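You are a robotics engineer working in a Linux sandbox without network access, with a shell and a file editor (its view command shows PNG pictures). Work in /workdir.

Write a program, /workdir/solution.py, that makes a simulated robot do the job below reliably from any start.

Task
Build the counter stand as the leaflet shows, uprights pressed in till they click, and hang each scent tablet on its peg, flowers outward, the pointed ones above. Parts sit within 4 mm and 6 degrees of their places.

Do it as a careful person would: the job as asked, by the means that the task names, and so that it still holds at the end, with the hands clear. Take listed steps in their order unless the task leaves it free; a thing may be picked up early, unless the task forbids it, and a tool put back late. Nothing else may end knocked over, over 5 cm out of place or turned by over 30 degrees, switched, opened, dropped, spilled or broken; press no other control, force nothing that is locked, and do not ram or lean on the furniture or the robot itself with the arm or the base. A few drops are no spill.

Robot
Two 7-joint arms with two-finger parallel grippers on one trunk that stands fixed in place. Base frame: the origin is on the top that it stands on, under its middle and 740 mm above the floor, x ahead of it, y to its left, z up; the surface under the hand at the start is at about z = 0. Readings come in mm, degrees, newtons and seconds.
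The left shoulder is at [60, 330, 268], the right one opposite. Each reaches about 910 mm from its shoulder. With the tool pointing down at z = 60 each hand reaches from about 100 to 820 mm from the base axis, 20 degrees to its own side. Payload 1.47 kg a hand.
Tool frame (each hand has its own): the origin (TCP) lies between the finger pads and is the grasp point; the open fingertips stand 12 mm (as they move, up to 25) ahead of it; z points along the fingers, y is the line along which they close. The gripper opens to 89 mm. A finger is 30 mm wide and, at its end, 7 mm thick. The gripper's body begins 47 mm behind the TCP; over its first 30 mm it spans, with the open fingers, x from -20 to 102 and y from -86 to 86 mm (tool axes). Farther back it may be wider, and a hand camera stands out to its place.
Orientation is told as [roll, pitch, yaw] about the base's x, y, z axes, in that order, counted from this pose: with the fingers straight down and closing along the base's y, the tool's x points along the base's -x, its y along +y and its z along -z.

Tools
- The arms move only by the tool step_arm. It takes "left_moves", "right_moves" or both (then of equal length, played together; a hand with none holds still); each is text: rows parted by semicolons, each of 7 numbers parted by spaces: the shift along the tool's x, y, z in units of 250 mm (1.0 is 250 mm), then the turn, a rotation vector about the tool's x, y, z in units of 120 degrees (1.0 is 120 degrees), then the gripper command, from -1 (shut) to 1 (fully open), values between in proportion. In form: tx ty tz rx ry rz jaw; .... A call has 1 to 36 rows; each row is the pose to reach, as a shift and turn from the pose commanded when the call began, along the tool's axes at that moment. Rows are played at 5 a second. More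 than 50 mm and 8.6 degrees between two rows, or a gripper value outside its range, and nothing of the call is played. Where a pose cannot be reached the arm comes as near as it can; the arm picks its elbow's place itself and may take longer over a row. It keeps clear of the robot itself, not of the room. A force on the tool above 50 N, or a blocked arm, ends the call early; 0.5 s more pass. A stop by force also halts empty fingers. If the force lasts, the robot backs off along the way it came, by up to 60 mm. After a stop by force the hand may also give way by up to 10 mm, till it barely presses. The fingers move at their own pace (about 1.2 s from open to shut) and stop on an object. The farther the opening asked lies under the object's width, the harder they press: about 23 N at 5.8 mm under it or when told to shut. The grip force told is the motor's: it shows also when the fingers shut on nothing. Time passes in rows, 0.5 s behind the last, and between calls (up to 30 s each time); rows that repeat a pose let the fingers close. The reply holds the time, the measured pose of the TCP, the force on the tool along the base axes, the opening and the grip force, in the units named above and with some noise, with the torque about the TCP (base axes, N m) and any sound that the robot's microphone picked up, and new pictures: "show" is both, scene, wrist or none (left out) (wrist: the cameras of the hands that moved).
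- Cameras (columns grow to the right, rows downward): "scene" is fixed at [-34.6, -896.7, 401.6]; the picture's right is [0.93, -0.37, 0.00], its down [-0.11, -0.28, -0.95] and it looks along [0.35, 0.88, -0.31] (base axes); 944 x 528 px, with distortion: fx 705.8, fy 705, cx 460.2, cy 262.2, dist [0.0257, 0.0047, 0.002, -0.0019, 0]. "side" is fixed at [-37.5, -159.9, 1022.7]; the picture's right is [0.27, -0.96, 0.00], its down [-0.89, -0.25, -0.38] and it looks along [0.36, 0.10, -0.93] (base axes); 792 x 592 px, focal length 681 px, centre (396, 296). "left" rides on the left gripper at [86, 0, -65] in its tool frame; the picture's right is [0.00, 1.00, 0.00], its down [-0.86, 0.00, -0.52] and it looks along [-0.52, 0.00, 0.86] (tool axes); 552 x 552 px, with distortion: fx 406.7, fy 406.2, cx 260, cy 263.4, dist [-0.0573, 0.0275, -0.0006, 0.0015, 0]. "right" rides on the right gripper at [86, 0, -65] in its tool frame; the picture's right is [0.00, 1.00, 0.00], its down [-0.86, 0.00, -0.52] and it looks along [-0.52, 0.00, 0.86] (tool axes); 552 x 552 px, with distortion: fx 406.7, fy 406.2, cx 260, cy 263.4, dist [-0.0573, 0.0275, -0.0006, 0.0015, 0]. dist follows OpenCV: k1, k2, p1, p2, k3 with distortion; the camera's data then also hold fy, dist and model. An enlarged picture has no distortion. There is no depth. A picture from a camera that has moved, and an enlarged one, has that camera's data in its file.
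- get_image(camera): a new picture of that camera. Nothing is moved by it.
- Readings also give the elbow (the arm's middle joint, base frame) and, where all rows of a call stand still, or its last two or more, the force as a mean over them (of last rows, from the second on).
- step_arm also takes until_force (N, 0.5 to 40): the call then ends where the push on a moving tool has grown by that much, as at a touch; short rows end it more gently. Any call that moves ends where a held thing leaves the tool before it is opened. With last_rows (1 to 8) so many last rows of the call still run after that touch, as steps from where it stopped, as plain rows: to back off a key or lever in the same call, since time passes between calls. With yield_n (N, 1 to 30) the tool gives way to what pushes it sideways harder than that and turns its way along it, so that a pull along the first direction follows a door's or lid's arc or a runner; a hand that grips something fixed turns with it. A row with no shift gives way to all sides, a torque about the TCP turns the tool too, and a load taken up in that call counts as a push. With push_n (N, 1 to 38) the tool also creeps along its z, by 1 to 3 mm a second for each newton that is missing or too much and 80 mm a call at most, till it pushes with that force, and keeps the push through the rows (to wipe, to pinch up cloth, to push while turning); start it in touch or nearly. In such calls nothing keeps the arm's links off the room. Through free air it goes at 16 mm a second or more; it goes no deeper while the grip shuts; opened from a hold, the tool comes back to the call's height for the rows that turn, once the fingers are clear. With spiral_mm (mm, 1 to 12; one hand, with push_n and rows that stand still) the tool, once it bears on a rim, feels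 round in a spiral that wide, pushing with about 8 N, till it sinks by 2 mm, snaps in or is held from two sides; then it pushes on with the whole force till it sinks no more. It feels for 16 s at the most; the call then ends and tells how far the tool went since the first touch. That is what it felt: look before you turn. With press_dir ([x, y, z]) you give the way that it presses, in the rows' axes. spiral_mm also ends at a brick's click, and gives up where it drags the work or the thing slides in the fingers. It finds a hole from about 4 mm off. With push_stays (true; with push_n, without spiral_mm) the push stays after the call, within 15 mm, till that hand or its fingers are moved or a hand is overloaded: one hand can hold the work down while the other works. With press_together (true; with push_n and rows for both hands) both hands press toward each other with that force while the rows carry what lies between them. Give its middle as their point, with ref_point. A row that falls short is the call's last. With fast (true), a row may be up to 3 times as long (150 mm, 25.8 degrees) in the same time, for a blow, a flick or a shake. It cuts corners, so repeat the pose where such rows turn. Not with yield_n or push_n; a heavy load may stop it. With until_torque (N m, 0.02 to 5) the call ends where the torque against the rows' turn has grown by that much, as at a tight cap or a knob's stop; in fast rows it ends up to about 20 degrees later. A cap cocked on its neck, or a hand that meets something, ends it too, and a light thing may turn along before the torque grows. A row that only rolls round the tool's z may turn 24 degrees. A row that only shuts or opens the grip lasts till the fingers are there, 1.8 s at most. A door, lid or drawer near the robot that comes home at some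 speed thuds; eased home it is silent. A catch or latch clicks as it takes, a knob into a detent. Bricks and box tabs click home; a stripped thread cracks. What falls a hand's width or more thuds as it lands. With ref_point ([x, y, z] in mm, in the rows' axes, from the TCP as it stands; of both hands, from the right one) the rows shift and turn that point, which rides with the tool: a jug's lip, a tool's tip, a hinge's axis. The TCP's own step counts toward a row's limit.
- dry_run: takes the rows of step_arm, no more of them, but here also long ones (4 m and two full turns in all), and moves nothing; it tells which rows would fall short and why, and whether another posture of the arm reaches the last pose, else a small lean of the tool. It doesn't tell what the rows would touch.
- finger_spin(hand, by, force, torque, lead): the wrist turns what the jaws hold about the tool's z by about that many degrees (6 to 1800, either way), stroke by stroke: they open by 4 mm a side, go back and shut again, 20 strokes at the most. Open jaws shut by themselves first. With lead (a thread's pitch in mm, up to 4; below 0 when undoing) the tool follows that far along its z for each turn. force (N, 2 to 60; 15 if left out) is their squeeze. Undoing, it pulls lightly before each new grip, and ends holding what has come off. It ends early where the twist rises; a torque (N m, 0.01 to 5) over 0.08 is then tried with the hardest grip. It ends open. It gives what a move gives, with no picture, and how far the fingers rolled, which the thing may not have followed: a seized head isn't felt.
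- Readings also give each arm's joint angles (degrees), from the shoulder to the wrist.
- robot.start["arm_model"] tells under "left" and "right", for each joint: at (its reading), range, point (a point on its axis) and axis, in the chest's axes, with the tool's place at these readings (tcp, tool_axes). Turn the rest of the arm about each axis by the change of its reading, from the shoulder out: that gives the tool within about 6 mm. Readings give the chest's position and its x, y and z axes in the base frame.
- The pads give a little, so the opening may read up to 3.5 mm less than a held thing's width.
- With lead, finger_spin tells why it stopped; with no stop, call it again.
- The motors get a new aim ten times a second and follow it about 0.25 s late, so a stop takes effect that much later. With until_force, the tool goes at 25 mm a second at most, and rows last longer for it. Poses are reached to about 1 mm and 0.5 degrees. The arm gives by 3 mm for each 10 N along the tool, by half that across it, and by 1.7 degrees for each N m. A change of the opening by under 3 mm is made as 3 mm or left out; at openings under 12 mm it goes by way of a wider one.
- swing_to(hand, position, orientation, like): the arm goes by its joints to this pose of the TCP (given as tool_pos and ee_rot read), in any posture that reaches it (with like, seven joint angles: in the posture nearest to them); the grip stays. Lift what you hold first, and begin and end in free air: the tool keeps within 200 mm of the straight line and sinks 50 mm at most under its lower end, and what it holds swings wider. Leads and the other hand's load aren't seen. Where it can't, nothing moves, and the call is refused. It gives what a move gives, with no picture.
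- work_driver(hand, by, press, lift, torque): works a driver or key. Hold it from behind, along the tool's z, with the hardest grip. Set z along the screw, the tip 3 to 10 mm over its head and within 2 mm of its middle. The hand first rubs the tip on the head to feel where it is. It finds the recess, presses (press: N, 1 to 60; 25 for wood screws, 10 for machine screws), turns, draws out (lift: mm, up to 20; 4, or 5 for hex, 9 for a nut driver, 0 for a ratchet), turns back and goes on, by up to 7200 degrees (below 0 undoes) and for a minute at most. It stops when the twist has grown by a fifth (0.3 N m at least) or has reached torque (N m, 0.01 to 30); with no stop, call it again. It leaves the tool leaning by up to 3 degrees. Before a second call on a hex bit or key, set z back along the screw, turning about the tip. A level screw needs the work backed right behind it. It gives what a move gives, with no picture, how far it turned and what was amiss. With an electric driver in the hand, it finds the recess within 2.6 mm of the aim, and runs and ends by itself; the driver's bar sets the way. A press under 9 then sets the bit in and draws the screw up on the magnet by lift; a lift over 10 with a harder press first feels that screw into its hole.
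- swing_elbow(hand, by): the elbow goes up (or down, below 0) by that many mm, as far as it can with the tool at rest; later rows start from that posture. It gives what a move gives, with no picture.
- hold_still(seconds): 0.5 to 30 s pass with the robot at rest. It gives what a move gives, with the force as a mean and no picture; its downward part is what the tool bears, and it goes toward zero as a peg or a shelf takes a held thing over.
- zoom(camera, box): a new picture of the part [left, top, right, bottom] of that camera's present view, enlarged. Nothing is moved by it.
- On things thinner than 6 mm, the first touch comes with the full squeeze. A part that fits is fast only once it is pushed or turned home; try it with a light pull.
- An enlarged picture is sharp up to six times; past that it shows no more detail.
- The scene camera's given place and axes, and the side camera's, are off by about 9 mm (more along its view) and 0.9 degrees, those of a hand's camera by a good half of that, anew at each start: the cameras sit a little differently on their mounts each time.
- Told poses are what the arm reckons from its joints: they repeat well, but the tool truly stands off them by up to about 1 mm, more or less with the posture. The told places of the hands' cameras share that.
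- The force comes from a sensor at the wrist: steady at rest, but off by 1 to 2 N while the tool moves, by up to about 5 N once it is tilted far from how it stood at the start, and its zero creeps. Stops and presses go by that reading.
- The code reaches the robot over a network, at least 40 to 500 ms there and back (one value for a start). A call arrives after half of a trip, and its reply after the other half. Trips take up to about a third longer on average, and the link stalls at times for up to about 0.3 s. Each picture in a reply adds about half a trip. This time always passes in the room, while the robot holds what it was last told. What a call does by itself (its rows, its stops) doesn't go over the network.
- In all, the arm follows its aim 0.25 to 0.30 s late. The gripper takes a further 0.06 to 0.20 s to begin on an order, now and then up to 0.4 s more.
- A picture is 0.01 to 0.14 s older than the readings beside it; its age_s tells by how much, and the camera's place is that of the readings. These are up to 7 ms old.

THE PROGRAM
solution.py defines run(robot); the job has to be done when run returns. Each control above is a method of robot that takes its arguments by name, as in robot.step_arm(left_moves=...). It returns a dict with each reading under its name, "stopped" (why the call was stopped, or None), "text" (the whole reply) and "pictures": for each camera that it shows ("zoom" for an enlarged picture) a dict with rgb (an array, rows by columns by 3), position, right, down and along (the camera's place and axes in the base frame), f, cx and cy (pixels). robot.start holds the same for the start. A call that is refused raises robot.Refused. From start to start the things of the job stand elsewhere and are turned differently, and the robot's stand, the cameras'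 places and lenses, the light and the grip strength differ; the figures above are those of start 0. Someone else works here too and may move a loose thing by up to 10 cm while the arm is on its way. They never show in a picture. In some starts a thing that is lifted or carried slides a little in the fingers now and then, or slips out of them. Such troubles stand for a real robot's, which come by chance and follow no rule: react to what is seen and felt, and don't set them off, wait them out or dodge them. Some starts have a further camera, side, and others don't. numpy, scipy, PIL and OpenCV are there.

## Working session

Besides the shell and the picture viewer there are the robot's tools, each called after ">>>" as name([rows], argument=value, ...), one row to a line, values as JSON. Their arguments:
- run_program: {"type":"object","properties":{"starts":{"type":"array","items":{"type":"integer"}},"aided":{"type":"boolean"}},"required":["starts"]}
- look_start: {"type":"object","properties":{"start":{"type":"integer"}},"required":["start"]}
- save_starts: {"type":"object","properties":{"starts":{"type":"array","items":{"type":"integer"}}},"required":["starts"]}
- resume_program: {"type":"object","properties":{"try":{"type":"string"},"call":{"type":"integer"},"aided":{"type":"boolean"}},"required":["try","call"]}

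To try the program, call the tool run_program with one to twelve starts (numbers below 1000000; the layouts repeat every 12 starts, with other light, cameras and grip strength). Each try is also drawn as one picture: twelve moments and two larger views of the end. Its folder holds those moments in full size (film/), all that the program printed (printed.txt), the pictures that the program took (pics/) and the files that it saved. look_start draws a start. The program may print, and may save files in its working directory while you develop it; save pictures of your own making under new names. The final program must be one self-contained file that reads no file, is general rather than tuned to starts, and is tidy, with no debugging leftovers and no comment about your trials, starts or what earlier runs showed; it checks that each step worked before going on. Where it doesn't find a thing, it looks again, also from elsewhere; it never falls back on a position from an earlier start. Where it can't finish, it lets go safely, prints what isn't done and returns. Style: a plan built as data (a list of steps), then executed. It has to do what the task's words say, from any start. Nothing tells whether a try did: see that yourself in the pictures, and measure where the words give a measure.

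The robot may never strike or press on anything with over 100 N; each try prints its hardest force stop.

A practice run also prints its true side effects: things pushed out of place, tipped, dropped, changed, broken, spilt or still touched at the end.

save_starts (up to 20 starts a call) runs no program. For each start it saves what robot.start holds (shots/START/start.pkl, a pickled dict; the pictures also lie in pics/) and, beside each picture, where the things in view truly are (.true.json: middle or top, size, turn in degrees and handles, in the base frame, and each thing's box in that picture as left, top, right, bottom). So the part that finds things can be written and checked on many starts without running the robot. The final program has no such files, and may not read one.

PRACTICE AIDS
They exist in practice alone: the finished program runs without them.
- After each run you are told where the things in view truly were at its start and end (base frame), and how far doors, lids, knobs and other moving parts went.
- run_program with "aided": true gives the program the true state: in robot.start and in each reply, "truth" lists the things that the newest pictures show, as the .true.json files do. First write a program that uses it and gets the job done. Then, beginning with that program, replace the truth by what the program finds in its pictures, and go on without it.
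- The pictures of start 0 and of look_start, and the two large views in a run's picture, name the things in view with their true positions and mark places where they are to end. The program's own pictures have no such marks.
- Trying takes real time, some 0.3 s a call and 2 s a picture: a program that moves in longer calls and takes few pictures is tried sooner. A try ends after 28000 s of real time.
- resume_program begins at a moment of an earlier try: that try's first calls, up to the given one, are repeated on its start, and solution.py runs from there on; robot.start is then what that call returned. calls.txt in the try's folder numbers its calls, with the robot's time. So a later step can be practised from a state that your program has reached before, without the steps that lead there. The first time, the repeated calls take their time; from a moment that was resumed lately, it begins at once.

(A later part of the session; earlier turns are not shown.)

```bash
cd /workdir; cat src/06_parts.py src/07_scene.py src/08_planning.py
```

```text
# ---------------------------------------------------------------- the parts and how they are handled

@dataclass(eq=False)
class Grasp:
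    """The tool's pose in a part's axes, the part's width there, and how open the fingers come."""
    tool: np.ndarray
    width: float
    opening: float
    cost: float


def grasps_at(point, closing, approach, width, opening, cost):
    """The two grasps with the TCP at a point, with the camera on one side or on the other."""
    return [Grasp(frame(point, side * np.cross(closing, approach), approach), width, opening, cost)
            for side in (1, -1)]


def slanted(direction, about, angle):
    return carry(turn(angle * np.asarray(about, float)), direction)


def stands(pose):
    return pose[2, 2] > 0.95


class Thing:
    """Something on the table: its shape, and its pose when that is known."""
    holder = Solids()                 # what it stands in when it is as supplied
    supplied = np.eye(4)              # how it then stands
    rests = ()                        # the other ways in which it can rest on the table
    turns = (np.eye(4),)              # the turns that leave it looking the same
    play = (6, 6, 0.7, 0.2, 0.2, 2)   # how far it may be from where it was last seen
    guesses = 3                       # how many places a search tries for it

    def __init__(self, name, shape):
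        self.name, self.shape = name, shape
        self.pose, self.stand, self.placed = None, Solids(), False

    def centre(self, pose):
        return carry(pose, self.shape.centre)

    def in_holder(self, pose):
        return stands(pose) and abs(pose[2, 3] - self.supplied[2, 3]) < 3

    def both_ways(self, pose):
        """The poses that a search doesn't tell from this one."""
        return [pose, turn(180 * Z, self.centre(pose)) @ pose]

    def oriented(self, pose, views, others):
        """The pose, turned round if something other than its edges shows that it should be."""
        return pose

    def miss(self, pose, goal):
        """How far a pose is from a goal, in mm and degrees."""
        angle = min(norm(rotvec_of(inv(goal @ spin) @ pose)) for spin in self.turns)
        return np.array([norm(self.centre(pose) - self.centre(goal)), angle])


class Leaflet(Thing):
    play = (8, 8, 2, 1.5, 0.3, 2)
    guesses = 1


class Part(Thing):
    """A part of the stand, with its seat in the axes of the thing that carries it."""
    way_in = ()                       # offsets from the seat: free air, the entry, the end
    release = 6.0                     # how much wider the fingers go to let it go
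    slack = (1, 1, 5, 1, 1, 1)        # how far it may be from its seat once it is let go there
    tolerance = (3.0, 4.0)            # how near its seat it has to be seen: mm and degrees
    secure = True                     # false while it still has to click

    def __init__(self, name, shape, support, seat):
        super().__init__(name, shape)
        self.support, self.seat = support, seat

    @property
    def goal(self):
        return self.support.pose @ self.seat

    @staticmethod
    def short_of(arm, goal):
        """Where the held part is, in the axes of its goal."""
        return (inv(goal) @ arm.tool @ arm.grip)[:3, 3]

    @staticmethod
    def tool_at(arm, goal, offset):
        return goal @ move_by(*offset) @ inv(arm.grip)

    @staticmethod
    def feel_for_hole(rig, arm, force, width):
        rig.play(arm, [arm.aim] * 3, push_n=force, spiral_mm=width, press_dir=(-arm.aim[2, :3]).tolist())


class Upright(Part):
    holder = Solids.box((-30, -30, -8), (30, 30, FOOT_TENON - 0.5))
    supplied = move_by(0, 0, 8)
    rests = (move_by(0, 0, 8) @ turn(90 * Y),)
    turns = tuple(turn(angle * Z) for angle in range(0, 360, 6))
    play = (5, 5, 0.7, 1, 1, 0)
    guesses = 5
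    way_in = (55 * Z, (FOOT_TENON + 5) * Z, 0 * Z)
    release = 14.0
    slack = (1.5, 1.5, 3, 1, 1, 0)
    secure = False

    def __init__(self, name, length, support, seat):
        super().__init__(name, upright_shape(length), support, seat)
        self.grasps = grasps_at((0, 0, length - 43), X, -Z, 16, 34, 0)[:1]

    def insert(self, rig, arm, goal):
        """Lowers the tenon into its socket and presses on till it clicks."""
        rig.heard = ""
        rig.glide(arm, self.tool_at(arm, goal, -4 * Z), step=2.0, until_force=6)
        if self.short_of(arm, goal)[2] > FOOT_TENON - 6:
            self.feel_for_hole(rig, arm, 10, 5)
        if self.short_of(arm, goal)[2] > 6:
            raise Setback("the tenon didn't go into its socket")
        for force in (26, 36):
            if "snap" not in rig.heard:
                rig.glide(arm, shifted(arm.aim, -force * 0.6 * Z), step=1.0, until_force=force)
                rig.glide(arm, shifted(arm.aim, (arm.tool[2, 3] - arm.aim[2, 3]) * Z))
        self.secure = "snap" in rig.heard


class Rail(Part):
    rests = (move_by(0, 11, 9) @ turn(90 * X) @ turn(180 * Z), move_by(0, 0, RAIL_HEIGHT) @ turn(180 * Y))
    play = (6, 6, 0.7, 0.2, 0.2, 1.5)
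    way_in = (55 * Z, (TOP_TENON + 5) * Z, 0 * Z)
    release = 16.0
    slack = (1, 1, 7, 1, 2, 0.4)
    tolerance = (3.0, 1.5)

    def __init__(self, name, slotted, support, seat):
        super().__init__(name, rail_shape(slotted), support, seat)
        self.grasps = [grasp for tilt in (0, -15, 15) for grasp in grasps_at(
            (0, 0, 29 + abs(tilt) / 6), Y, slanted(-Z, Y, tilt), RAIL_WIDTH, 40, abs(tilt) / 5)]

    def insert(self, rig, arm, goal):
        """Lowers the rail over both tenons, giving way sideways, till it lies on the shoulders."""
        rig.glide(arm, self.tool_at(arm, goal, -3 * Z), step=2.0, until_force=10, yield_n=2)
        if self.short_of(arm, goal)[2] > TOP_TENON - 4.5:
            raise Setback("the rail didn't go over the tenons")


class Tablet(Part):
    holder = Solids.box((-36, -28, -6), (36, 28, 9.5))
    supplied = move_by(0, 0, 6)
    rests = (np.eye(4), move_by(0, -31, 5) @ turn(-90 * X))
    play = (5, 5, 0.7, 1.5, 0.5, 5)
    way_in = (np.array([0, -52, HANG_DROP]), np.array([0, -27, HANG_DROP]), HANG_DROP * Z)
    release = 5.5
    slack = (1, 4, 1, 2, 2, 3)
    tolerance = (3.5, 5.5)
    FACE = np.array([(x, 0, z) for x in np.arange(-15, 16, 1.5) for z in np.arange(12, 39, 1.5)])

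    def __init__(self, name, pointed, colour, support, peg):
        seat = move_by(PEG_XS[peg], -HANG_AHEAD, PEG_Z - HANG_DROP - EYELET_Z)
        super().__init__(name, tablet_shape(pointed, colour), support, seat)
        self.grasps = []
        for tilt in (15, 11, 7, 22, 0, -12, -24, -36):
            approach = slanted(-Z, X, tilt)
            pad = np.array([0, -7 if tilt > 0 else 0, 29.5])
            self.grasps += grasps_at(pad - 12 * approach, X, approach, TABLET_WIDTH, 53, abs(tilt - 15) / 6)
        for tilt in (0, -25, 25):
            approach = slanted(-Z, Y, tilt)
            self.grasps += grasps_at(36 * Z - 12 * approach, Y, approach, 10, 24, 8)

    def both_ways(self, pose):
        return [pose] if stands(pose) else super().both_ways(pose)

    def flowers(self, pose, views, others):
        """From -1 to 1: how clearly the pictures show a patterned front and a plain back."""
        evidence, weight = 0.0, 0.5
        for view in views:
            toward = carry(inv(pose), view.eye) - self.shape.centre
            points = carry(pose, self.FACE + 5 * np.sign(toward[1]) * Y)
            pixels = view.project(points)
            seen = view.inside(pixels) & ~Solids.join([others, view.fingers]).hides(points, view.eye, margin=1.5)
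            if seen.mean() > 0.4:
                colours = np.log(view.sample(view.smooth, pixels[None])[0, seen] + 8)
                plane = self.FACE[seen] + Y
                pattern = (colours - plane @ np.linalg.lstsq(plane, colours, rcond=None)[0]).std()
                worth = ramp(abs(toward[1]) * view.focal[0] / norm(toward) ** 2, 0.12, 0.6) * seen.mean()
                evidence -= worth * np.sign(toward[1]) * np.clip(2 * np.log(pattern / 0.08), -1, 1)
                weight += worth
        return evidence / weight

    def oriented(self, pose, views, others):
        return pose @ turn(180 * Z) if self.flowers(pose, views, others) < -0.2 else pose

    def insert(self, rig, arm, goal):
        """Slides the eyelet over the peg and lowers it on to it."""
        rig.glide(arm, self.tool_at(arm, goal, self.way_in[-1]), step=2.0, until_force=3.5)
        if self.short_of(arm, goal)[1] < -3:
            raise Setback("the eyelet didn't go over the peg")
        rig.glide(arm, self.tool_at(arm, goal, 0.7 * Z), step=0.8, until_force=2)


class Sign(Part):
    holder = Solids.box((-72, -19, -6), (72, 19, 9.5))
    supplied = move_by(0, 0, 6)
    rests = (move_by(0, -25, 3) @ turn(-90 * X),)
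    turns = (np.eye(4), turn(180 * Z))
    play = (6, 6, 0.7, 1.5, 0.2, 3)
    way_in = (45 * Z, (SLOT_DEPTH + 5) * Z, 0 * Z)
    release = 20.0
    slack = (1, 1.5, 4, 3, 2, 0.5)
    tolerance = (3.5, 6.0)

    def __init__(self, name, support):
        super().__init__(name, sign_shape(), support, move_by(0, 0, RAIL_HEIGHT - SLOT_DEPTH))
        self.grasps = [grasp for tilt in (0, 15, -15) for grasp in grasps_at(
            (0, 0, 46), Y, slanted(-Z, Y, tilt), 6, 30, abs(tilt) / 5)[:1]]

    def insert(self, rig, arm, goal):
        """Lowers the sign into the slot, feeling for it if it lands on the rim."""
        rig.glide(arm, self.tool_at(arm, goal, -3 * Z), step=1.5, until_force=6, yield_n=2)
        if self.short_of(arm, goal)[2] > SLOT_DEPTH / 2:
            self.feel_for_hole(rig, arm, 8, 3)
        if self.short_of(arm, goal)[2] > SLOT_DEPTH / 2:
            raise Setback("the sign didn't go into the slot")


# ---------------------------------------------------------------- what is known about the table

AREA = ((60, -620), (760, 520))   # the part of the top that is searched
TOP = Solids.box((-400, -1500, -200), (1500, 1500, 0))
FIXTURES = Solids.join([
    Solids.box((-150, -50, 0), (68, 50, 112), 15), Solids.box((-200, -45, 0), (20, 45, 1200)),  # the mast
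    Solids.box((715, -1500, 0), (1000, 1500, 2000)),                                            # the wall
    Solids.box((130, 530, 0), (900, 1500, 90)), Solids.box((500, 530, 0), (900, 1500, 280))])   # others' work
FALLEN_PLAY = (6, 6, 1.5, 3, 3, 5)
SURE = 0.5                        # the quality from which a fit counts


class Scene:
    """The things on the table, where they were last seen, and the room that they leave."""

    def __init__(self):
        self.base, self.leaflet = Thing("base", base_shape()), Leaflet("leaflet", leaflet_shape())
        self.parts = stand_parts(self.base)
        self.things = [self.base, self.leaflet, *self.parts]
        self.surveyed = False

    def solids(self, *without, holders=True):
        known = [thing.shape.solids.at(thing.pose) for thing in self.things
                 if thing.pose is not None and thing not in without]
        return Solids.join(known + [thing.stand for thing in self.things if holders])

    def room(self, *without, holders=True):
        """All that is in the way; until the survey is done, also wherever unseen things may be."""
        solids = [self.solids(*without, holders=holders), FIXTURES]
        if self.leaflet.pose is None:
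            solids.append(Solids.box((480, -900, 0), (900, 900, 280)))
        else:
            solids.append(Solids.box((-210, 150, 0), (210, 300, 265)).at(self.leaflet.pose))
        if not self.surveyed:
            heights = [2 * thing.shape.centre[2] for thing in self.parts if thing.pose is None]
            solids.append(Solids.box((170, -900, 0), (900, 900, max(heights, default=0) + 15)))
        return Solids.join(solids)

    def put(self, thing, pose):
        """Notes a thing's pose; what is mounted on it goes along, and so does its holder."""
        thing.pose = pose
        if thing.in_holder(pose) and not thing.placed:
            thing.stand = thing.holder.at(placed(*pose[:3, 3], yaw_of(pose)))
        for part in self.parts:
            if part.placed and part.support is thing:
                self.put(part, part.goal)

    def hiding(self, thing, pose):
        """The solids that may hide a thing at this pose."""
        holder = thing.holder.at(pose) if thing.in_holder(pose) else Solids()
        return Solids.join([self.solids(thing, holders=False), holder])

    def refit(self, thing, pose, views, spread=None, also=Solids()):
        """Fits a thing near a pose, in the best of the views."""
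        if spread is None:
            spread = thing.play if stands(pose) else FALLEN_PLAY
        others = Solids.join([self.hiding(thing, pose), also])
        pivot = placed(*thing.centre(pose), yaw_of(pose))
        found = fit(thing.shape, pose, best_views(thing.shape, pose, views, others, 3), spread, others, pivot)
        found.pose = thing.oriented(found.pose, views, others)
        return found

    def spot_base(self, views):
        """The base as the best single view shows it, for a camera that isn't calibrated yet."""
        base = self.base
        fits = [fit(base.shape, pose, [view], UNCALIBRATED)
                for seed in Atlas(views, *AREA).scan(base.shape, base.supplied, 3)
                for pose in base.both_ways(seed) for view in views]
        best = max(fits, key=lambda found: found.quality * found.share, default=None)
        if best and best.quality * best.share > SURE:
            base.pose = placed(*best.pose[:2, 3], 0, yaw_of(best.pose))

    def find(self, things, views, area=AREA, fallen=True):
        """Searches the views for these things; returns those that it didn't find."""
        atlas = Atlas(views, *area)
        for thing in things:
            thing.pose = None
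        for as_supplied in (True, False)[:1 + fallen]:
            missing = [thing for thing in things if thing.pose is None]
            sightings = [(thing.shape, self.refit(thing, pose, views))
                         for thing in {thing.shape: thing for thing in missing}.values()
                         for rest in ([thing.supplied] if as_supplied else thing.rests)
                         for seed in atlas.scan(thing.shape, rest, thing.guesses)
                         for pose in thing.both_ways(seed)]
            for shape, found in sorted(sightings, key=lambda entry: -entry[1].quality * entry[1].share ** 0.5):
                thing = next((thing for thing in missing if thing.shape is shape and thing.pose is None), None)
                free = self.solids(holders=False).gap(carry_balls(found.pose, shape.balls)) > -2.5
                if thing and (free or thing is self.base) and found.quality > SURE:
                    self.put(thing, found.pose)
        for thing in (thing for thing in things if thing.pose is not None):
            again = self.refit(thing, thing.pose, views, np.minimum(thing.play, 1.5))
            if again.quality > SURE:
                self.put(thing, again.pose)
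        return [thing for thing in things if thing.pose is None]


def stand_parts(base):
    """The parts, each with its seat as the leaflet shows it."""
    def upright(row, side):
        length = RAIL_Z[row] + TOP_TENON - BASE_TOP + FOOT_TENON
        seat = move_by(SOCKET_X * (1 if side == "right" else -1), ROW_Y[row], BASE_TOP - FOOT_TENON)
        return Upright(f"{side} {'tall' if row == 'upper' else 'short'} upright", length, base, seat)
    parts = [upright(row, side) for row in ("upper", "lower") for side in ("left", "right")]
    lower = Rail("plain rail", False, base, move_by(0, ROW_Y["lower"], RAIL_Z["lower"]))
    upper = Rail("slotted rail", True, base, move_by(0, ROW_Y["upper"], RAIL_Z["upper"]))
    parts += [lower, upper]
    parts += [Tablet(f"{colour} arched tablet", False, colour, lower, peg)
              for peg, colour in enumerate(("pink", "yellow", "blue", "green"))]
    parts += [Tablet(f"{colour} pointed tablet", True, colour, upper, peg)
              for peg, colour in enumerate(("purple", "green", "pink", "yellow"))]
    return parts + [Sign("header sign", upper)]


# ---------------------------------------------------------------- choosing grasps and ways

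HOVER_HEIGHTS = (25, 65, 110)
LEAST_GAP = 1.0


@dataclass
class Way:
    """Straight moves of the tool that begin and end in free air, and the posture to begin in."""
    cost: float
    joints: np.ndarray
    poses: list
    part_pose: np.ndarray


def backed_off(part, grip, tool):
    """The tool's pose drawn back along the fingers till they are clear of the part."""
    balls = carry_balls(grip, part.shape.balls)
    near = balls[np.abs(balls[:, 0]) < 16 + balls[:, 3] + 20]
    return tool @ move_by(0, 0, (near[:, 2] - near[:, 3]).min() - 35)


class Planner:
    """Finds ways for the arms that keep clear of what the scene holds."""

    def __init__(self, rig, scene):
        self.rig, self.scene = rig, scene

    def room(self, arm, *without):
        other = self.rig.other(arm)
        return Solids.join([self.scene.room(*without), TOP, other.solids(other.parked)])

    @staticmethod
    def easiest_posture(arm, poses, room):
        """The easiest posture with the tool at one of the poses, of which earlier ones are preferred."""
        hand = arm.hand(arm.width, arm.load)
        options = [(arm.strain(joints) + 0.5 * rank, joints, pose)
                   for rank, pose in enumerate(poses) for joints in arm.postures(pose)]
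        for _, joints, pose in sorted(options, key=lambda option: option[0]):
            if next(arm.gaps(joints, room, hand)) > 15:
                return joints, pose
        raise NoWay("the arm can't get there")

    @staticmethod
    def best_way(arm, options, room, hands):
        """Of (clearance, poses, part's pose), the best that the arm can follow, from as far as it can.

        The way begins and ends some way up, or else back along the fingers; hands are the
        balls that fill the hand as it comes and as it goes.
        """
        def promise(option):
            return min(map(arm.strain, arm.postures(option[1][0])), default=np.inf) - min(option[0], 8)
        for gap, poses, part_pose in sorted(options, key=promise)[:10]:
            for outward in (Z, -poses[0][:3, 2]):
                way = None
                for height in HOVER_HEIGHTS:
                    whole = [shifted(poses[0], height * outward), *poses, shifted(poses[-1], height * outward)]
                    if min(hand_gap(hands[0], whole[:2], room), hand_gap(hands[1], whole[-2:], room)) < 2:
                        break
                    path = line_up(arm, whole, room)
                    if path is None or way and arm.strain(path) > way.cost + min(gap, 8) + 2:
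                        break
                    way = Way(arm.strain(path) - min(gap, 8), path[0], whole, part_pose)
                if way:
                    return way
        return None

    def way_to_take(self, arm, part, pose, grasp):
        """The way to a grasp of the part at this pose, and out again with it."""
        room, grip, options = self.room(arm, part), inv(grasp.tool), []
        with_part = Solids.join([room, part.shape.solids.at(pose)])
        hands = arm.hand(grasp.opening), arm.hand(grasp.width, (part.shape, grip))
        seated = part.miss(pose, part.goal)[0] < 22
        out = [part.goal[:3, :3] @ offset for offset in part.way_in[::-1]] if seated else [35 * Z]
        for turned in (pose @ spin for spin in part.turns):
            tool = turned @ grasp.tool
            near = backed_off(part, grip, tool)
            gap = hand_gap(hands[0], [near, tool], with_part)
            if gap > LEAST_GAP:
                options.append((gap, [near, tool, *(shifted(tool, shift) for shift in out)], turned))
        return self.best_way(arm, options, room, hands)

    def way_to_leave(self, arm, part, grip, width, goal, way_in):
        """The way to bring a held part to a goal by these offsets, and to go from it."""
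        room, options = self.room(arm, part), []
        with_part = Solids.join([room, part.shape.solids.at(goal)])
        hands = arm.hand(width, (part.shape, grip)), arm.hand(width + part.release)
        for turned in (goal @ spin for spin in part.turns):
            poses = [shifted(turned @ inv(grip), goal[:3, :3] @ offset) for offset in way_in]
            away = backed_off(part, grip, poses[-1])
            gap = hand_gap(hands[1], [away, poses[-1]], with_part)
            if gap > 0:
                gap = min(gap + 1, hand_gap(arm.hand(width), poses, room), hand_gap(hands[0], poses[:2], room) + 5)
            if gap > LEAST_GAP:
                options.append((gap, [*poses, away], turned))
        return self.best_way(arm, options, room, hands)

    def way_to_seat(self, arm, part, grip, width):
        return self.way_to_leave(arm, part, grip, width, part.goal, part.way_in)

    def choose(self, part):
        """An arm, a grasp and the way to it: the best that reaches the seat, or else a stopover."""
        @functools.cache
        def to_seat(arm, grasp):
            return self.way_to_seat(arm, part, inv(grasp.tool), grasp.width)

        def mountable(pose):
            return any(to_seat(arm, grasp) and self.way_to_take(arm, part, pose, grasp) for arm, grasp in pairs)
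        pairs = sorted(itertools.product(self.rig.arms, part.grasps), key=lambda pair: pair[1].cost)
        takes = [(grasp.cost + way.cost + 3 * arm.resting, arm, grasp, way) for arm, grasp in pairs
                 if (way := self.way_to_take(arm, part, part.pose, grasp))]
        direct = [(cost + to_seat(arm, grasp).cost, arm, grasp, way)
                  for cost, arm, grasp, way in takes if to_seat(arm, grasp)]
        for _, arm, grasp, way in sorted(direct or takes, key=lambda take: take[0]):
            if direct or self.way_to_stopover(arm, part, inv(grasp.tool), grasp.width, mountable):
                return arm, grasp, way, mountable
        raise Setback("no grasp was found that leads to its place")

    def free_spots(self, arm, part):
        """Places on the table with plenty of room about them, the handiest for the arm first."""
        room, handy = self.scene.room(part), arm.shoulder * (1, 0.6, 0) + 300 * X
        radius = norm(part.shape.centre) + 10
        spots = [np.array([x, y, 0.0]) for x in range(180, 600, 30) for y in range(-390, 400, 30)]
        gaps = [room.gap(np.array([[*spot[:2], z, radius] for z in (20, 120)])) for spot in spots]
        chosen = []
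        for spot, gap in sorted(zip(spots, gaps), key=lambda entry: norm(entry[0] - handy) - 8 * entry[1]):
            if gap > 10 and all(norm(spot - other) > 100 for other in chosen):
                chosen.append(spot)
        return chosen[:4]

    def way_to_stopover(self, arm, part, grip, width, suits):
        """The way to set a held part down on the table, in a pose that suits."""
        for spot, rest, yaw in itertools.product(
                self.free_spots(arm, part), part.rests, (-90, -45, -135, 0, 180, 45, 135, 90)):
            goal = placed(*spot, yaw) @ rest
            way = self.way_to_leave(arm, part, grip, width, goal, [goal[2, :3] * z for z in (50, 8, 0)])
            if way and suits(goal):
                return way
        return None
```

```bash
cd /workdir; cat src/09_job.py dev/hooks.py dev/lib.py dev/calls.py dev/replay.py dev/ed.py
```

```text
# ---------------------------------------------------------------- the job

ATTEMPTS = 9
OVERVIEW = ((280, 370, 25), (510, 340, 3), (480, 40, 0), (210, 50, 28))   # x, y on the arm's side, pitch
BASE_FROM_FAR = ((0, 380, -40, -5), (0, 380, -90, 25), (0, 380, 90, 25), (0, 380, 40, -5))
BASE_FROM_NEAR = ((100, 230, 70, 0), (-100, 230, -70, 0))   # along the base, distance, yaw, pitch
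GRIP_PLAY, SLIDE_PLAY = (0.8, 0.6, 0.8, 0.3, 0.5, 0.3), (6, 0.7, 8, 0.5, 8, 0.5)
SUPPORT_PLAY = (2, 2, 1, 0.2, 0.2, 0.5)


def aimed(target, distance, yaw, pitch):
    """The tool's pose from which its camera has the target in the middle, clear of the fingers."""
    tool = turn(yaw * Z) @ tool_pose((0, 0, 0), (0, pitch, 0))
    return shifted(tool, target - carry(tool @ CAMERA_MOUNT, distance * unit((0, -0.1, 1))))


class Job:
    """The steps of the work, each of which checks its own result."""

    def __init__(self, robot):
        self.rig, self.scene = Rig(robot), Scene()
        self.planner = Planner(self.rig, self.scene)
        self.random, self.last_seen = self.rig.random, {}
        self.suits = None   # tells whether the part in hand could be mounted from a pose on the table

    # -- getting about

    def room(self, arm):
        other = self.rig.other(arm)
        return Solids.join([self.scene.room(), TOP, other.solids(other.joints)])

    def park(self, arm):
        if not arm.resting:
            side = np.sign(arm.shoulder[1])
            poses = [tool_pose(arm.shoulder * (1, 1, 0) + (130, 330 * side, 400), (0, 0, yaw * side))
                     for yaw in (0, -40, 140)]
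            self.rig.travel(arm, *self.planner.easiest_posture(arm, poses, self.room(arm)), self.room(arm))
            arm.resting, arm.parked = True, arm.joints

    def go(self, arm, joints, pose):
        """Takes an arm to a posture, once the other one is out of the way."""
        self.park(self.rig.other(arm))
        arm.resting = False
        self.rig.travel(arm, joints, pose, self.room(arm))

    def working_arm(self):
        return min(self.rig.arms, key=lambda arm: arm.resting)

    def withdraw(self, arm):
        """Goes back into free air the way it came."""
        way, arm.way_out = arm.way_out[::-1], []
        if way:
            self.rig.glide(arm, *way, step=15.0)

    # -- looking

    def views_of(self, arm, sights):
        """Pictures of (target, distance, yaw, pitch), each from as near to that as the arm gets."""
        self.park(self.rig.other(arm))
        if not arm.held and arm.opening < FULL_OPENING:
            self.rig.set_fingers(arm, FULL_OPENING)
        views = []
        for target, distance, yaw, pitch in sights:
            poses = [aimed(target, distance * far, yaw + more_yaw, pitch + more_pitch)
                     for far in (1, 1.2, 1.5) for more_yaw in (0, -20, 20) for more_pitch in (0, -12)]
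            with contextlib.suppress(NoWay):
                self.go(arm, *self.planner.easiest_posture(arm, poses, self.room(arm)))
                views.append(self.rig.look(arm))
        return views

    def overview(self, arm, stray=0.0):
        side = np.sign(arm.shoulder[1])
        return self.views_of(arm, [((x, y * side, 0) + stray * self.random.normal(size=3) * (1, 1, 0), 540,
                                    stray * self.random.normal() / 2, pitch) for x, y, pitch in OVERVIEW])

    def calibrate_on_base(self, arm, views, sights):
        """Adds views of the base to the arm's views, and calibrates its camera on them."""
        base = self.scene.base
        views += self.views_of(arm, [(carry(base.pose, (x, 0, BASE_TOP)), *rest) for x, *rest in sights])
        pose = calibrate(arm.lens, base.shape, base.pose, views, self.scene.solids(base))
        base.pose = pose
        if pose is None:
            raise Setback("the base isn't where it was first seen")

    def update(self, views, wanted):
        """Checks the loose things against new views, and searches them for what has gone."""
        scene, gone = self.scene, {}
        for thing in scene.things:
            if thing.pose is not None and not thing.placed:
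                found = scene.refit(thing, thing.pose, views)
                if found.quality > SURE:
                    scene.put(thing, found.pose)
                elif found.share > 0.5:
                    gone[thing] = thing.pose
        if wanted.pose is None:
            gone[wanted] = None
        for thing in scene.find(list(gone), views):
            thing.pose = None if thing is wanted else gone[thing]

    def search(self, thing):
        """Looks for a thing about where it was last, and then all over the table."""
        arm, around = self.working_arm(), self.last_seen[thing] * (1, 1, 0)
        thing.pose, stray = None, self.random.normal() * 15
        views = self.views_of(arm, [(around, 400, yaw + stray, pitch) for yaw, pitch in ((-55, 10), (0, 0), (55, 10))])
        self.update(views, thing)
        for arm in (arm, self.rig.other(arm)):
            if thing.pose is None and not arm.held:
                views += self.overview(arm, 30)
                self.update(views, thing)
        if thing.pose is None:
            raise Setback(f"the {thing.name} is nowhere to be seen")

    def lose(self, thing, where, why):
        self.last_seen[thing], thing.pose, thing.placed = where, None, False
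        raise Setback(why)

    def sight_part(self, arm, part):
        """Looks at the part that the arm is about to take, and notes where it is."""
        scene, view = self.scene, self.rig.look(arm)
        found = scene.refit(part, part.pose, [view])
        for twin in scene.parts:
            if twin.shape.colour == part.shape.colour and twin.pose is not None and not twin.placed \
                    and isinstance(twin, Tablet) and twin is not part:
                if fit(twin.shape, found.pose, [view], (1,) * 6, scene.hiding(part, part.pose)).score > found.score + 0.08:
                    part.pose, twin.pose = twin.pose, found.pose
                    raise Setback(f"it was mistaken for the {twin.name}")
        if found.quality < SURE:
            self.lose(part, part.centre(part.pose), "it isn't where it was")
        scene.put(part, found.pose)

    def sight_support(self, part, views, load=Solids()):
        """The part's seat as these views show it."""
        base, pose = self.scene.base, self.scene.base.pose
        found = self.scene.refit(base, pose, views, SUPPORT_PLAY, load)
        if found.quality > SURE:
            pose = found.pose
        elif found.share > 0.2 or part.support is base:
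            self.lose(base, base.centre(pose), "the base isn't where it was")
        if (base.miss(pose, base.pose) > (2.5, 0.8)).any():
            self.scene.put(base, pose)
        if part.support is not base:
            found = self.scene.refit(part.support, pose @ part.support.seat, views, SUPPORT_PLAY, load)
            if found.quality < SURE:
                self.lose(base, base.centre(pose), f"the {part.support.name} isn't where it was")
            pose = found.pose
        return pose @ part.seat

    def sight_grip(self, arm, view):
        """Notes how the held part sits in the fingers."""
        part = arm.held
        still, slid = (fit(part.shape, view.tool @ arm.grip, [view], spread, pivot=view.tool)
                       for spread in (GRIP_PLAY, SLIDE_PLAY))
        found = slid if slid.score > still.score + 0.1 else still
        if found.quality < SURE:
            raise Setback("it can't be made out in the fingers")
        arm.grip = inv(view.tool) @ part.oriented(found.pose, [view], Solids())

    def check_seated(self, part, views):
        """Notes whether these views show the part in its seat."""
        goal = self.sight_support(part, views)
        found = self.scene.refit(part, goal, views, part.slack)
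        if found.quality < SURE:
            self.lose(part, part.centre(goal), f"the {part.name} isn't to be seen in its place")
        miss = part.miss(found.pose, goal)
        part.placed = part.secure and (miss < part.tolerance).all()
        self.scene.put(part, part.goal if part.placed else found.pose)
        if not part.placed:
            raise Setback(f"the {part.name} is {miss[0]:.1f} mm and {miss[1]:.1f} degrees off" if part.secure else "it didn't click")

    # -- taking and leaving

    def take(self, part):
        rig = self.rig
        arm, grasp, way, self.suits = self.planner.choose(part)
        planned = part.pose

        def way_as_seen():
            self.sight_part(arm, part)
            if (part.miss(part.pose, planned) > (6, 5)).any():
                raise Setback("it stands otherwise than was planned for")
            arm.aim = arm.tool
            return [part.pose @ inv(planned) @ pose for pose in way.poses[1:]]
        rig.set_fingers(arm, grasp.opening)
        self.go(arm, way.joints, way.poses[0])
        near = way_as_seen()[0]
        arm.way_out = [way.poses[0]]
        rig.move(arm, near)
        near, tool, *out, up = way_as_seen()
        arm.way_out.append(near)
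        rig.ease(arm, near, tool)
        rig.set_fingers(arm, 0.0)
        if not -4 < arm.width - grasp.width < 2.5:
            rig.set_fingers(arm, grasp.opening)
            self.lose(part, part.centre(part.pose), "the fingers didn't close on it")
        arm.held, arm.grip, arm.pinch, part.pose = part, inv(grasp.tool), arm.width, None
        arm.way_out = [up, out[-1]]
        rig.ease(arm, *out, force=25)
        rig.move(arm, up)
        arm.way_out = []

    def let_go(self, arm, away):
        """Opens the fingers a little and leaves by the poses that follow the present one."""
        part, pose = arm.held, arm.tool @ arm.grip
        self.rig.set_fingers(arm, arm.pinch + part.release)
        arm.held, part.pose = None, pose
        arm.way_out = [arm.aim @ step for step in away[::-1]]
        self.withdraw(arm)

    def set_down(self, arm, way):
        """Stands the held part on the table."""
        part, (hover, high, low, end, *away) = arm.held, way.poses
        self.go(arm, way.joints, hover)
        arm.way_out = [hover]
        self.rig.move(arm, high)
        self.rig.ease(arm, low)
        self.rig.glide(arm, shifted(end, -3 * Z), step=1.0, until_force=2.5)
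        self.let_go(arm, [inv(end) @ pose for pose in away])
        self.sight_part(arm, part)

    def seat(self, arm, way):
        """Brings the held part to its seat, by what the camera shows of both."""
        rig, part, (hover, *_, end, away, up) = self.rig, arm.held, way.poses
        spin, views = inv(part.goal) @ way.part_pose, []
        self.go(arm, way.joints, hover)
        arm.way_out = [hover]
        for offsets in (part.way_in[:2], part.way_in[1:2]):
            views.append(rig.look(arm))
            if not arm.holds():
                raise Setback("it isn't in the fingers")
            self.sight_grip(arm, views[-1])
            goal = self.sight_support(part, views[-1:], part.shape.solids.at(arm.tool @ arm.grip))
            arm.grip = arm.grip @ inv(spin)
            spin = np.eye(4)
            change = inv(end) @ part.tool_at(arm, goal, part.way_in[-1])
            if norm(change[:3, 3]) > 7 or norm(rotvec_of(change)) > 5:
                raise Setback("it sits otherwise than was planned for")
            arm.aim = arm.tool
            for offset in offsets:
                (rig.move if offset is part.way_in[0] else rig.ease)(arm, part.tool_at(arm, goal, offset))
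                arm.way_out.append(arm.aim)
        part.insert(rig, arm, goal)
        if not arm.holds():
            raise Setback("it isn't in the fingers")
        self.let_go(arm, [inv(end) @ away, inv(end) @ up])
        self.check_seated(part, [rig.look(arm)])

    def recover(self):
        """Brings the hands back into free air, and notes what has left the fingers."""
        for arm in self.rig.arms:
            if arm.held:
                self.rig.play(arm, [arm.aim] * 6)
                if not arm.holds():
                    print(f"the {arm.held.name} has slipped from the fingers")
                    self.last_seen[arm.held], arm.held = arm.tool[:3, 3], None
            self.withdraw(arm)

    # -- the steps

    def lift_hands(self):
        for arm in self.rig.arms:
            x, _, z = arm.aim[:3, 3]
            self.rig.move(arm, shifted(arm.aim, (min(0, 370 - x), 0, max(0, 390 - z))))

    def survey(self):
        """Finds the base, calibrates both cameras on it, and finds all the parts."""
        scene, views, stray = self.scene, [], 30 * (self.rig.arms[0].lens.table is not None)
        tall = [scene.leaflet, *(part for part in scene.parts if isinstance(part, Upright))]
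        for arm in self.rig.arms:
            own = self.overview(arm, stray)
            arm.lens.table = table_colour(own)
            if scene.base.pose is None:
                scene.spot_base(own)
            if scene.base.pose is None:
                raise Setback("the base wasn't found")
            self.calibrate_on_base(arm, own, BASE_FROM_FAR)
            scene.find([thing for thing in tall if thing.pose is None], views + own, fallen=False)
            self.calibrate_on_base(arm, own, BASE_FROM_NEAR)
            views += own
        views += self.views_of(arm, [((260, -300, 40), 330, yaw, 10) for yaw in (-50, 20)])
        missing = scene.find([scene.leaflet, *scene.parts], views)
        if missing:
            raise Setback("not found: " + ", ".join(thing.name for thing in missing))
        scene.surveyed = True

    def mount(self, part):
        """Takes the part and seats it, by way of the table if no one grasp does for both."""
        for _ in range(4):
            if self.scene.base.pose is None:
                self.search(self.scene.base)
            arm = next((arm for arm in self.rig.arms if arm.held is part), None)
            if arm is None:
                if part.pose is None:
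                    self.search(part)
                self.take(part)
                arm = self.working_arm()
            way = self.planner.way_to_seat(arm, part, arm.grip, arm.pinch)
            if way:
                return self.seat(arm, way)
            way = (self.planner.way_to_stopover(arm, part, arm.grip, arm.pinch, self.suits)
                   or self.planner.way_to_stopover(arm, part, arm.grip, arm.pinch, lambda pose: True))
            if way is None:
                raise Setback("there is no way to set it down")
            self.set_down(arm, way)
        raise Setback("no grasp led to its place")

    def inspect(self):
        """Looks at the stand from the front, and mounts anew what has come off it since."""
        base, loose = self.scene.base, [part for part in self.scene.parts if isinstance(part, (Tablet, Sign))]
        for part in loose:
            if not part.placed:
                self.mount(part)
        if base.pose is None:
            self.search(base)
        views = self.views_of(self.working_arm(), [
            (carry(base.pose, (x, 0, 150)), 340, yaw_of(base.pose) + 90 + x / 3, -20) for x in (-50, 50)])
        for part in loose:
            self.check_seated(part, views)

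    def clear_hands(self):
        for arm in sorted(self.rig.arms, key=lambda arm: arm.resting):
            if arm.held:
                way = self.planner.way_to_stopover(arm, arm.held, arm.grip, arm.pinch, lambda pose: True)
                if way:
                    self.set_down(arm, way)
            self.park(arm)

    def carry_out(self, step):
        """Does one step, taking it up again after each setback; tells whether it got done."""
        for _ in range(ATTEMPTS):
            try:
                self.recover()
                step.action(*step.arguments)
                return True
            except Setback as setback:
                print(f"{step.title}: {setback}")
        return False


@dataclass
class Step:
    title: str
    action: callable
    arguments: tuple = ()


def build_plan(job):
    return [Step("lift the hands", job.lift_hands),
            Step("find the parts", job.survey),
            *(Step(f"mount the {part.name}", job.mount, (part,)) for part in job.scene.parts),
            Step("look the stand over", job.inspect),
            Step("take the hands away", job.clear_hands)]


def run(robot):
    job = Job(robot)
    plan = build_plan(job)
    for number, step in enumerate(plan):
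        if not job.carry_out(step):
            job.carry_out(plan[-1])
            print("Not done: " + "; ".join(step.title for step in plan[number:-1]))
            return
    print("The stand is built and the tablets are hung.")


# ---- development only: logs every call
import pickle as _pickle, time as _time, traceback as _tb, builtins as _b
np.set_printoptions(suppress=True, precision=1, linewidth=220)
class _Spy:
    def __init__(s, robot):
        s._r = robot; s.start = robot.start; s.Refused = robot.Refused; s.log = []; s.last = robot.start; s.notes = []
        s.log.append(('start', {}, s._slim(robot.start)))
    def _slim(s, r):
        r = dict(r); r['pictures'] = {k: dict(p, rgb=cv2.imencode('.png', np.asarray(p['rgb'], np.uint8))[1]) for k, p in r.get('pictures', {}).items() if k not in ('scene', 'side')}
        return r
    def __getattr__(s, name):
        def call(**kw):
            try: r = getattr(s._r, name)(**kw)
            except s.Refused as e:
                s.log.append((name, kw, str(e))); raise
            s.log.append((name, kw, s._slim(r))); s.last = {**s.last, **r}
            if name == 'swing_to':
                d = np.array(r[kw['hand'] + '_joint angles']) - kw['like']
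                if np.abs(d).max() > 15: print('   swing off', np.array(kw['like']), d)
            return r
        return call
def print(*a): _b.print('[%d]' % (len(SPY.log) - 1), *[str(x)[:230] if 'Traceback' not in str(x) else x for x in a])
_run = run
def run(robot):
    global SPY
    SPY = _Spy(robot); t = _time.process_time()
    try: _run(SPY)
    except Exception: print(_tb.format_exc())
    print('robot time', SPY.last['time_s'], 'cpu', round(_time.process_time() - t))
    _pickle.dump(SPY.log, open('log.pkl', 'wb'))
"""dev: loads the sources as one module"""
import glob,pickle,json,sys,time,os
exec(compile(''.join(open(f).read() for f in sorted(glob.glob('/workdir/src/*.py'))),'/workdir/tmp/all.py','exec'))
open('/workdir/tmp/all.py','w').write(''.join(open(f).read() for f in sorted(glob.glob('/workdir/src/*.py'))))
sys.path.insert(0,'/workdir/dev')
from mont import montage
np.set_printoptions(suppress=True,precision=2,linewidth=200)
def view_of(pic,lens,width=88.7):
    told=frame(pic['position'],pic['right'],pic['along'])
    return View(pic,lens,width)
def load_view(path,lens,width=88.7):
    pic=json.load(open(path+'.json')); pic['rgb']=cv2.imread(path+'.png')[...,::-1]
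    return view_of(pic,lens,width)
def overlay(view,fits,scale=2,crop=False):
    im=cv2.resize(view.rgb.astype(np.uint8)[...,::-1],None,fx=scale,fy=scale,interpolation=cv2.INTER_CUBIC); P=[]
    for f in fits:
        for e,off,clear in f.matches:
            if e.view is not view: continue
            for p,o,c in zip(e.pixels,off,clear):
                q=((p+.5)*scale-.5); P.append(q)
                cv2.circle(im,tuple((q*8).astype(int)),8,(0,255,0) if abs(o)<.8 and c>.5 else (0,255,255) if abs(o)<1.6 and c>.5 else (0,0,255),-1,cv2.LINE_AA,3)
    if crop and P:
        lo=np.maximum(np.min(P,0)-25,0).astype(int); hi=(np.max(P,0)+25).astype(int); im=im[lo[1]:hi[1],lo[0]:hi[0]]
    return im
def desc(p): return '%s yaw %.2f tilt %.2f'%(p[:3,3],yaw_of(p),angle_between(p[:3,2],Z))
def load_run(d):
    L=pickle.load(open(glob.glob(f'/workdir/runs/{d}*/log.pkl')[0],'rb'))
    for n,kw,r in L:
        if isinstance(r,dict):
            for p in r['pictures'].values(): p['rgb']=cv2.imdecode(p['rgb'],1)
    return L
def load_survey(d):
    L=load_run(d); tags,truth=pickle.load(open(glob.glob(f'/workdir/runs/{d}*/tags.pkl')[0],'rb'))
    lens={h:Lens() for h in HANDS}; V=[]
    for i,tag in tags:
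        (h,p),=L[i][2]['pictures'].items(); v=View(p,lens[h],88.7); v.tag,v.hand=tag,h; V.append(v)
    return V,lens,truth
def bgr(v): return v.rgb.astype(np.uint8)[...,::-1].copy()
SURVEYS=sorted(d.split('/')[-1] for d in glob.glob('/workdir/runs/00[89]_*'))
def truth_things(truth):
    """name -> list of poses (foot frames)"""
    out={}
    for t in truth:
        n=t['name']; p=placed(*t['centre'][:2],t['foot_top_z'][0],t['yaw'])
        if 'rail' in n: p=p@move_by(0,13,0)
        if not any(norm(p[:3,3]-q[:3,3])<5 for q in out.get(n,[])): out.setdefault(n,[]).append(p)
    return out
RACK=[('yellow',0),('purple',1),('pink',1),('green',0),('yellow',1),('pink',0),('blue',0),('green',1)]
def true_parts(truth):
    T=truth_things(truth); out=[]
    tabs=T['arched scent tablet']+T['pointed scent tablet']; R=inv(tabs[0])
    tabs.sort(key=lambda p:(round((R@p)[1,3]/53),(R@p)[0,3]))
    out+=[(f'{c} {"pointed" if k else "arched"}',tablet_shape(k,c),p) for (c,k),p in zip(RACK,tabs)]
    out+=[('base',base_shape(),T['marble stand base'][0]),('sign',sign_shape(),T['header sign'][0]),('plain',rail_shape(False),T['plain peg rail'][0]),('slotted',rail_shape(True),T['slotted peg rail'][0])]
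    out+=[(n,upright_shape(l),p) for n,l in(('short',114),('tall',198)) for p in T[n+' upright']]
    return out
def looks(d):
    """(call, record, view, scene, truth) for each recorded look"""
    d=glob.glob(f'/workdir/runs/{d}*')[0]; L=pickle.load(open(d+'/log.pkl','rb')); rec=pickle.load(open(d+'/rec.pkl','rb'))
    for k,r in rec.items():
        p=L[k][2]['pictures'][r['arm']]; lens=Lens(); lens.error,lens.table=r['error'],r['table']
        v=View(dict(p,rgb=cv2.imdecode(p['rgb'],1)),lens,r['width']); S=Scene(); S.surveyed=r['surveyed']
        for t in S.things: t.pose,t.placed=r['things'][t.name]
        S.by={t.name:t for t in S.things}
        yield k,r,v,S,L[k][2].get('truth',[])
from lib import *
def show(L,a,b):
    for i in range(a,min(b+1,len(L))):
        n,kw,r=L[i]
        h=kw.get('hand') or ('left' if 'left_moves' in kw else 'right')
        opt={k:v for k,v in kw.items() if k not in('hand','left_moves','right_moves','position','orientation','like','press_dir')}
        s='%d %s %s %s'%(i,n[:5],h[0],opt or '')
        if n=='swing_to': s+=' to %s %s like %s'%tuple(np.round(kw[k]).astype(int) for k in('position','orientation','like'))
        else: rows=kw[h+'_moves'].split(';'); s+=' %d rows to %s'%(len(rows),(np.array(rows[-1].split(),float)*(250,250,250,120,120,120,1)).round(1))
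        if isinstance(r,str): print(s,'REFUSED',r[:150]); continue
        s+=' -> %s %s w%.1f F%s'%(np.array(r[h+'_tool_pos']),np.round(r[h+'_ee_rot']).astype(int),r[h+'_grip_width'],np.round(r[h+'_contact_force']).astype(int))
        if n=='swing_to': s+=' q%s'%np.round(r[h+'_joint angles']).astype(int)
        print(s,r.get('heard') or '',(r['stopped'] or '')[:90])
if __name__=='__main__':
    L=pickle.load(open(glob.glob(f'/workdir/runs/{sys.argv[1]}*/log.pkl')[0],'rb'))
    for a in sys.argv[2:]: show(L,*map(int,a.split('-')))
"""dev: replays a try with its own solution.py; records what the fits were given"""
import pickle,glob,sys,types,cv2,numpy as np
class Done(BaseException): pass
def replay(d,patch=None,until=None,quiet=True):
    d=glob.glob(f'/workdir/runs/{d}*')[0]; L=pickle.load(open(d+'/log.pkl','rb'))
    src=open(d+'/solution.py').read().split('# ---- development only')[0]
    M=types.ModuleType('old'); sys.modules['old']=M; exec(compile(src,d+'/solution.py','exec'),M.__dict__)
    class Robot:
        class Refused(Exception): pass
        def __init__(s): s.k=0; s.start=s.dec(L[0][2])
        def dec(s,r): return dict(r,pictures={k:dict(p,rgb=cv2.imdecode(p['rgb'],1)) for k,p in r['pictures'].items()})
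        def __getattr__(s,name):
            def call(**kw):
                s.k+=1
                if s.k>=len(L) or (until and s.k>until): raise Done
                n,k,r=L[s.k]
                if n!=name or set(k)!=set(kw): print('DIVERGED at',s.k,n,name); raise Done
                if isinstance(r,str): raise s.Refused(r)
                return s.dec(r)
            return call
    R=Robot(); M.R=R; M.L=L
    init=M.Job.__init__
    def keep(job,robot): M.job=job; init(job,robot)
    M.Job.__init__=keep
    if quiet: M.print=lambda *a:None
    if patch: patch(M)
    try: M.run(R)
    except Done: pass
    return M
def record(d):
    """saves, for each look after the survey, the state before it"""
    rec={}
    def patch(M):
        look=M.Rig.look
        def spy(rig,arm):
            v=look(rig,arm); S=M.job.scene
            rec[M.R.k]=dict(arm=arm.name,width=arm.width,error=arm.lens.error.copy(),table=arm.lens.table,held=arm.held and arm.held.name,grip=arm.grip,
                things={t.name:(t.pose,t.placed) for t in S.things},surveyed=S.surveyed,caller=sys._getframe(1).f_code.co_name,tool=arm.tool,
                part=getattr(sys._getframe(1).f_locals.get('part'),'name',None))
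            return v
        M.Rig.look=spy
    M=replay(d,patch); pickle.dump(rec,open(glob.glob(f'/workdir/runs/{d}*')[0]+'/rec.pkl','wb')); print(d,len(rec),'looks, last call',M.R.k)
if __name__=='__main__':
    for d in sys.argv[1:]: record(d)
def sub(path, old, new, count=1):
    s=open(path).read(); assert old in s, (path, old[:70]); open(path,'w').write(s.replace(old,new,count))
def cut(path, a, b, new):
    s=open(path).read(); i=s.index(a); j=s.index(b,i) if b else len(s); open(path,'w').write(s[:i]+new+s[j:])
G,SH,V,SE,A,PA,SC,P,J=['/workdir/src/'+n+'.py' for n in '01_geometry 02_shapes 03_vision 04_search 05_arm 06_parts 07_scene 08_planning 09_job'.split()]
```

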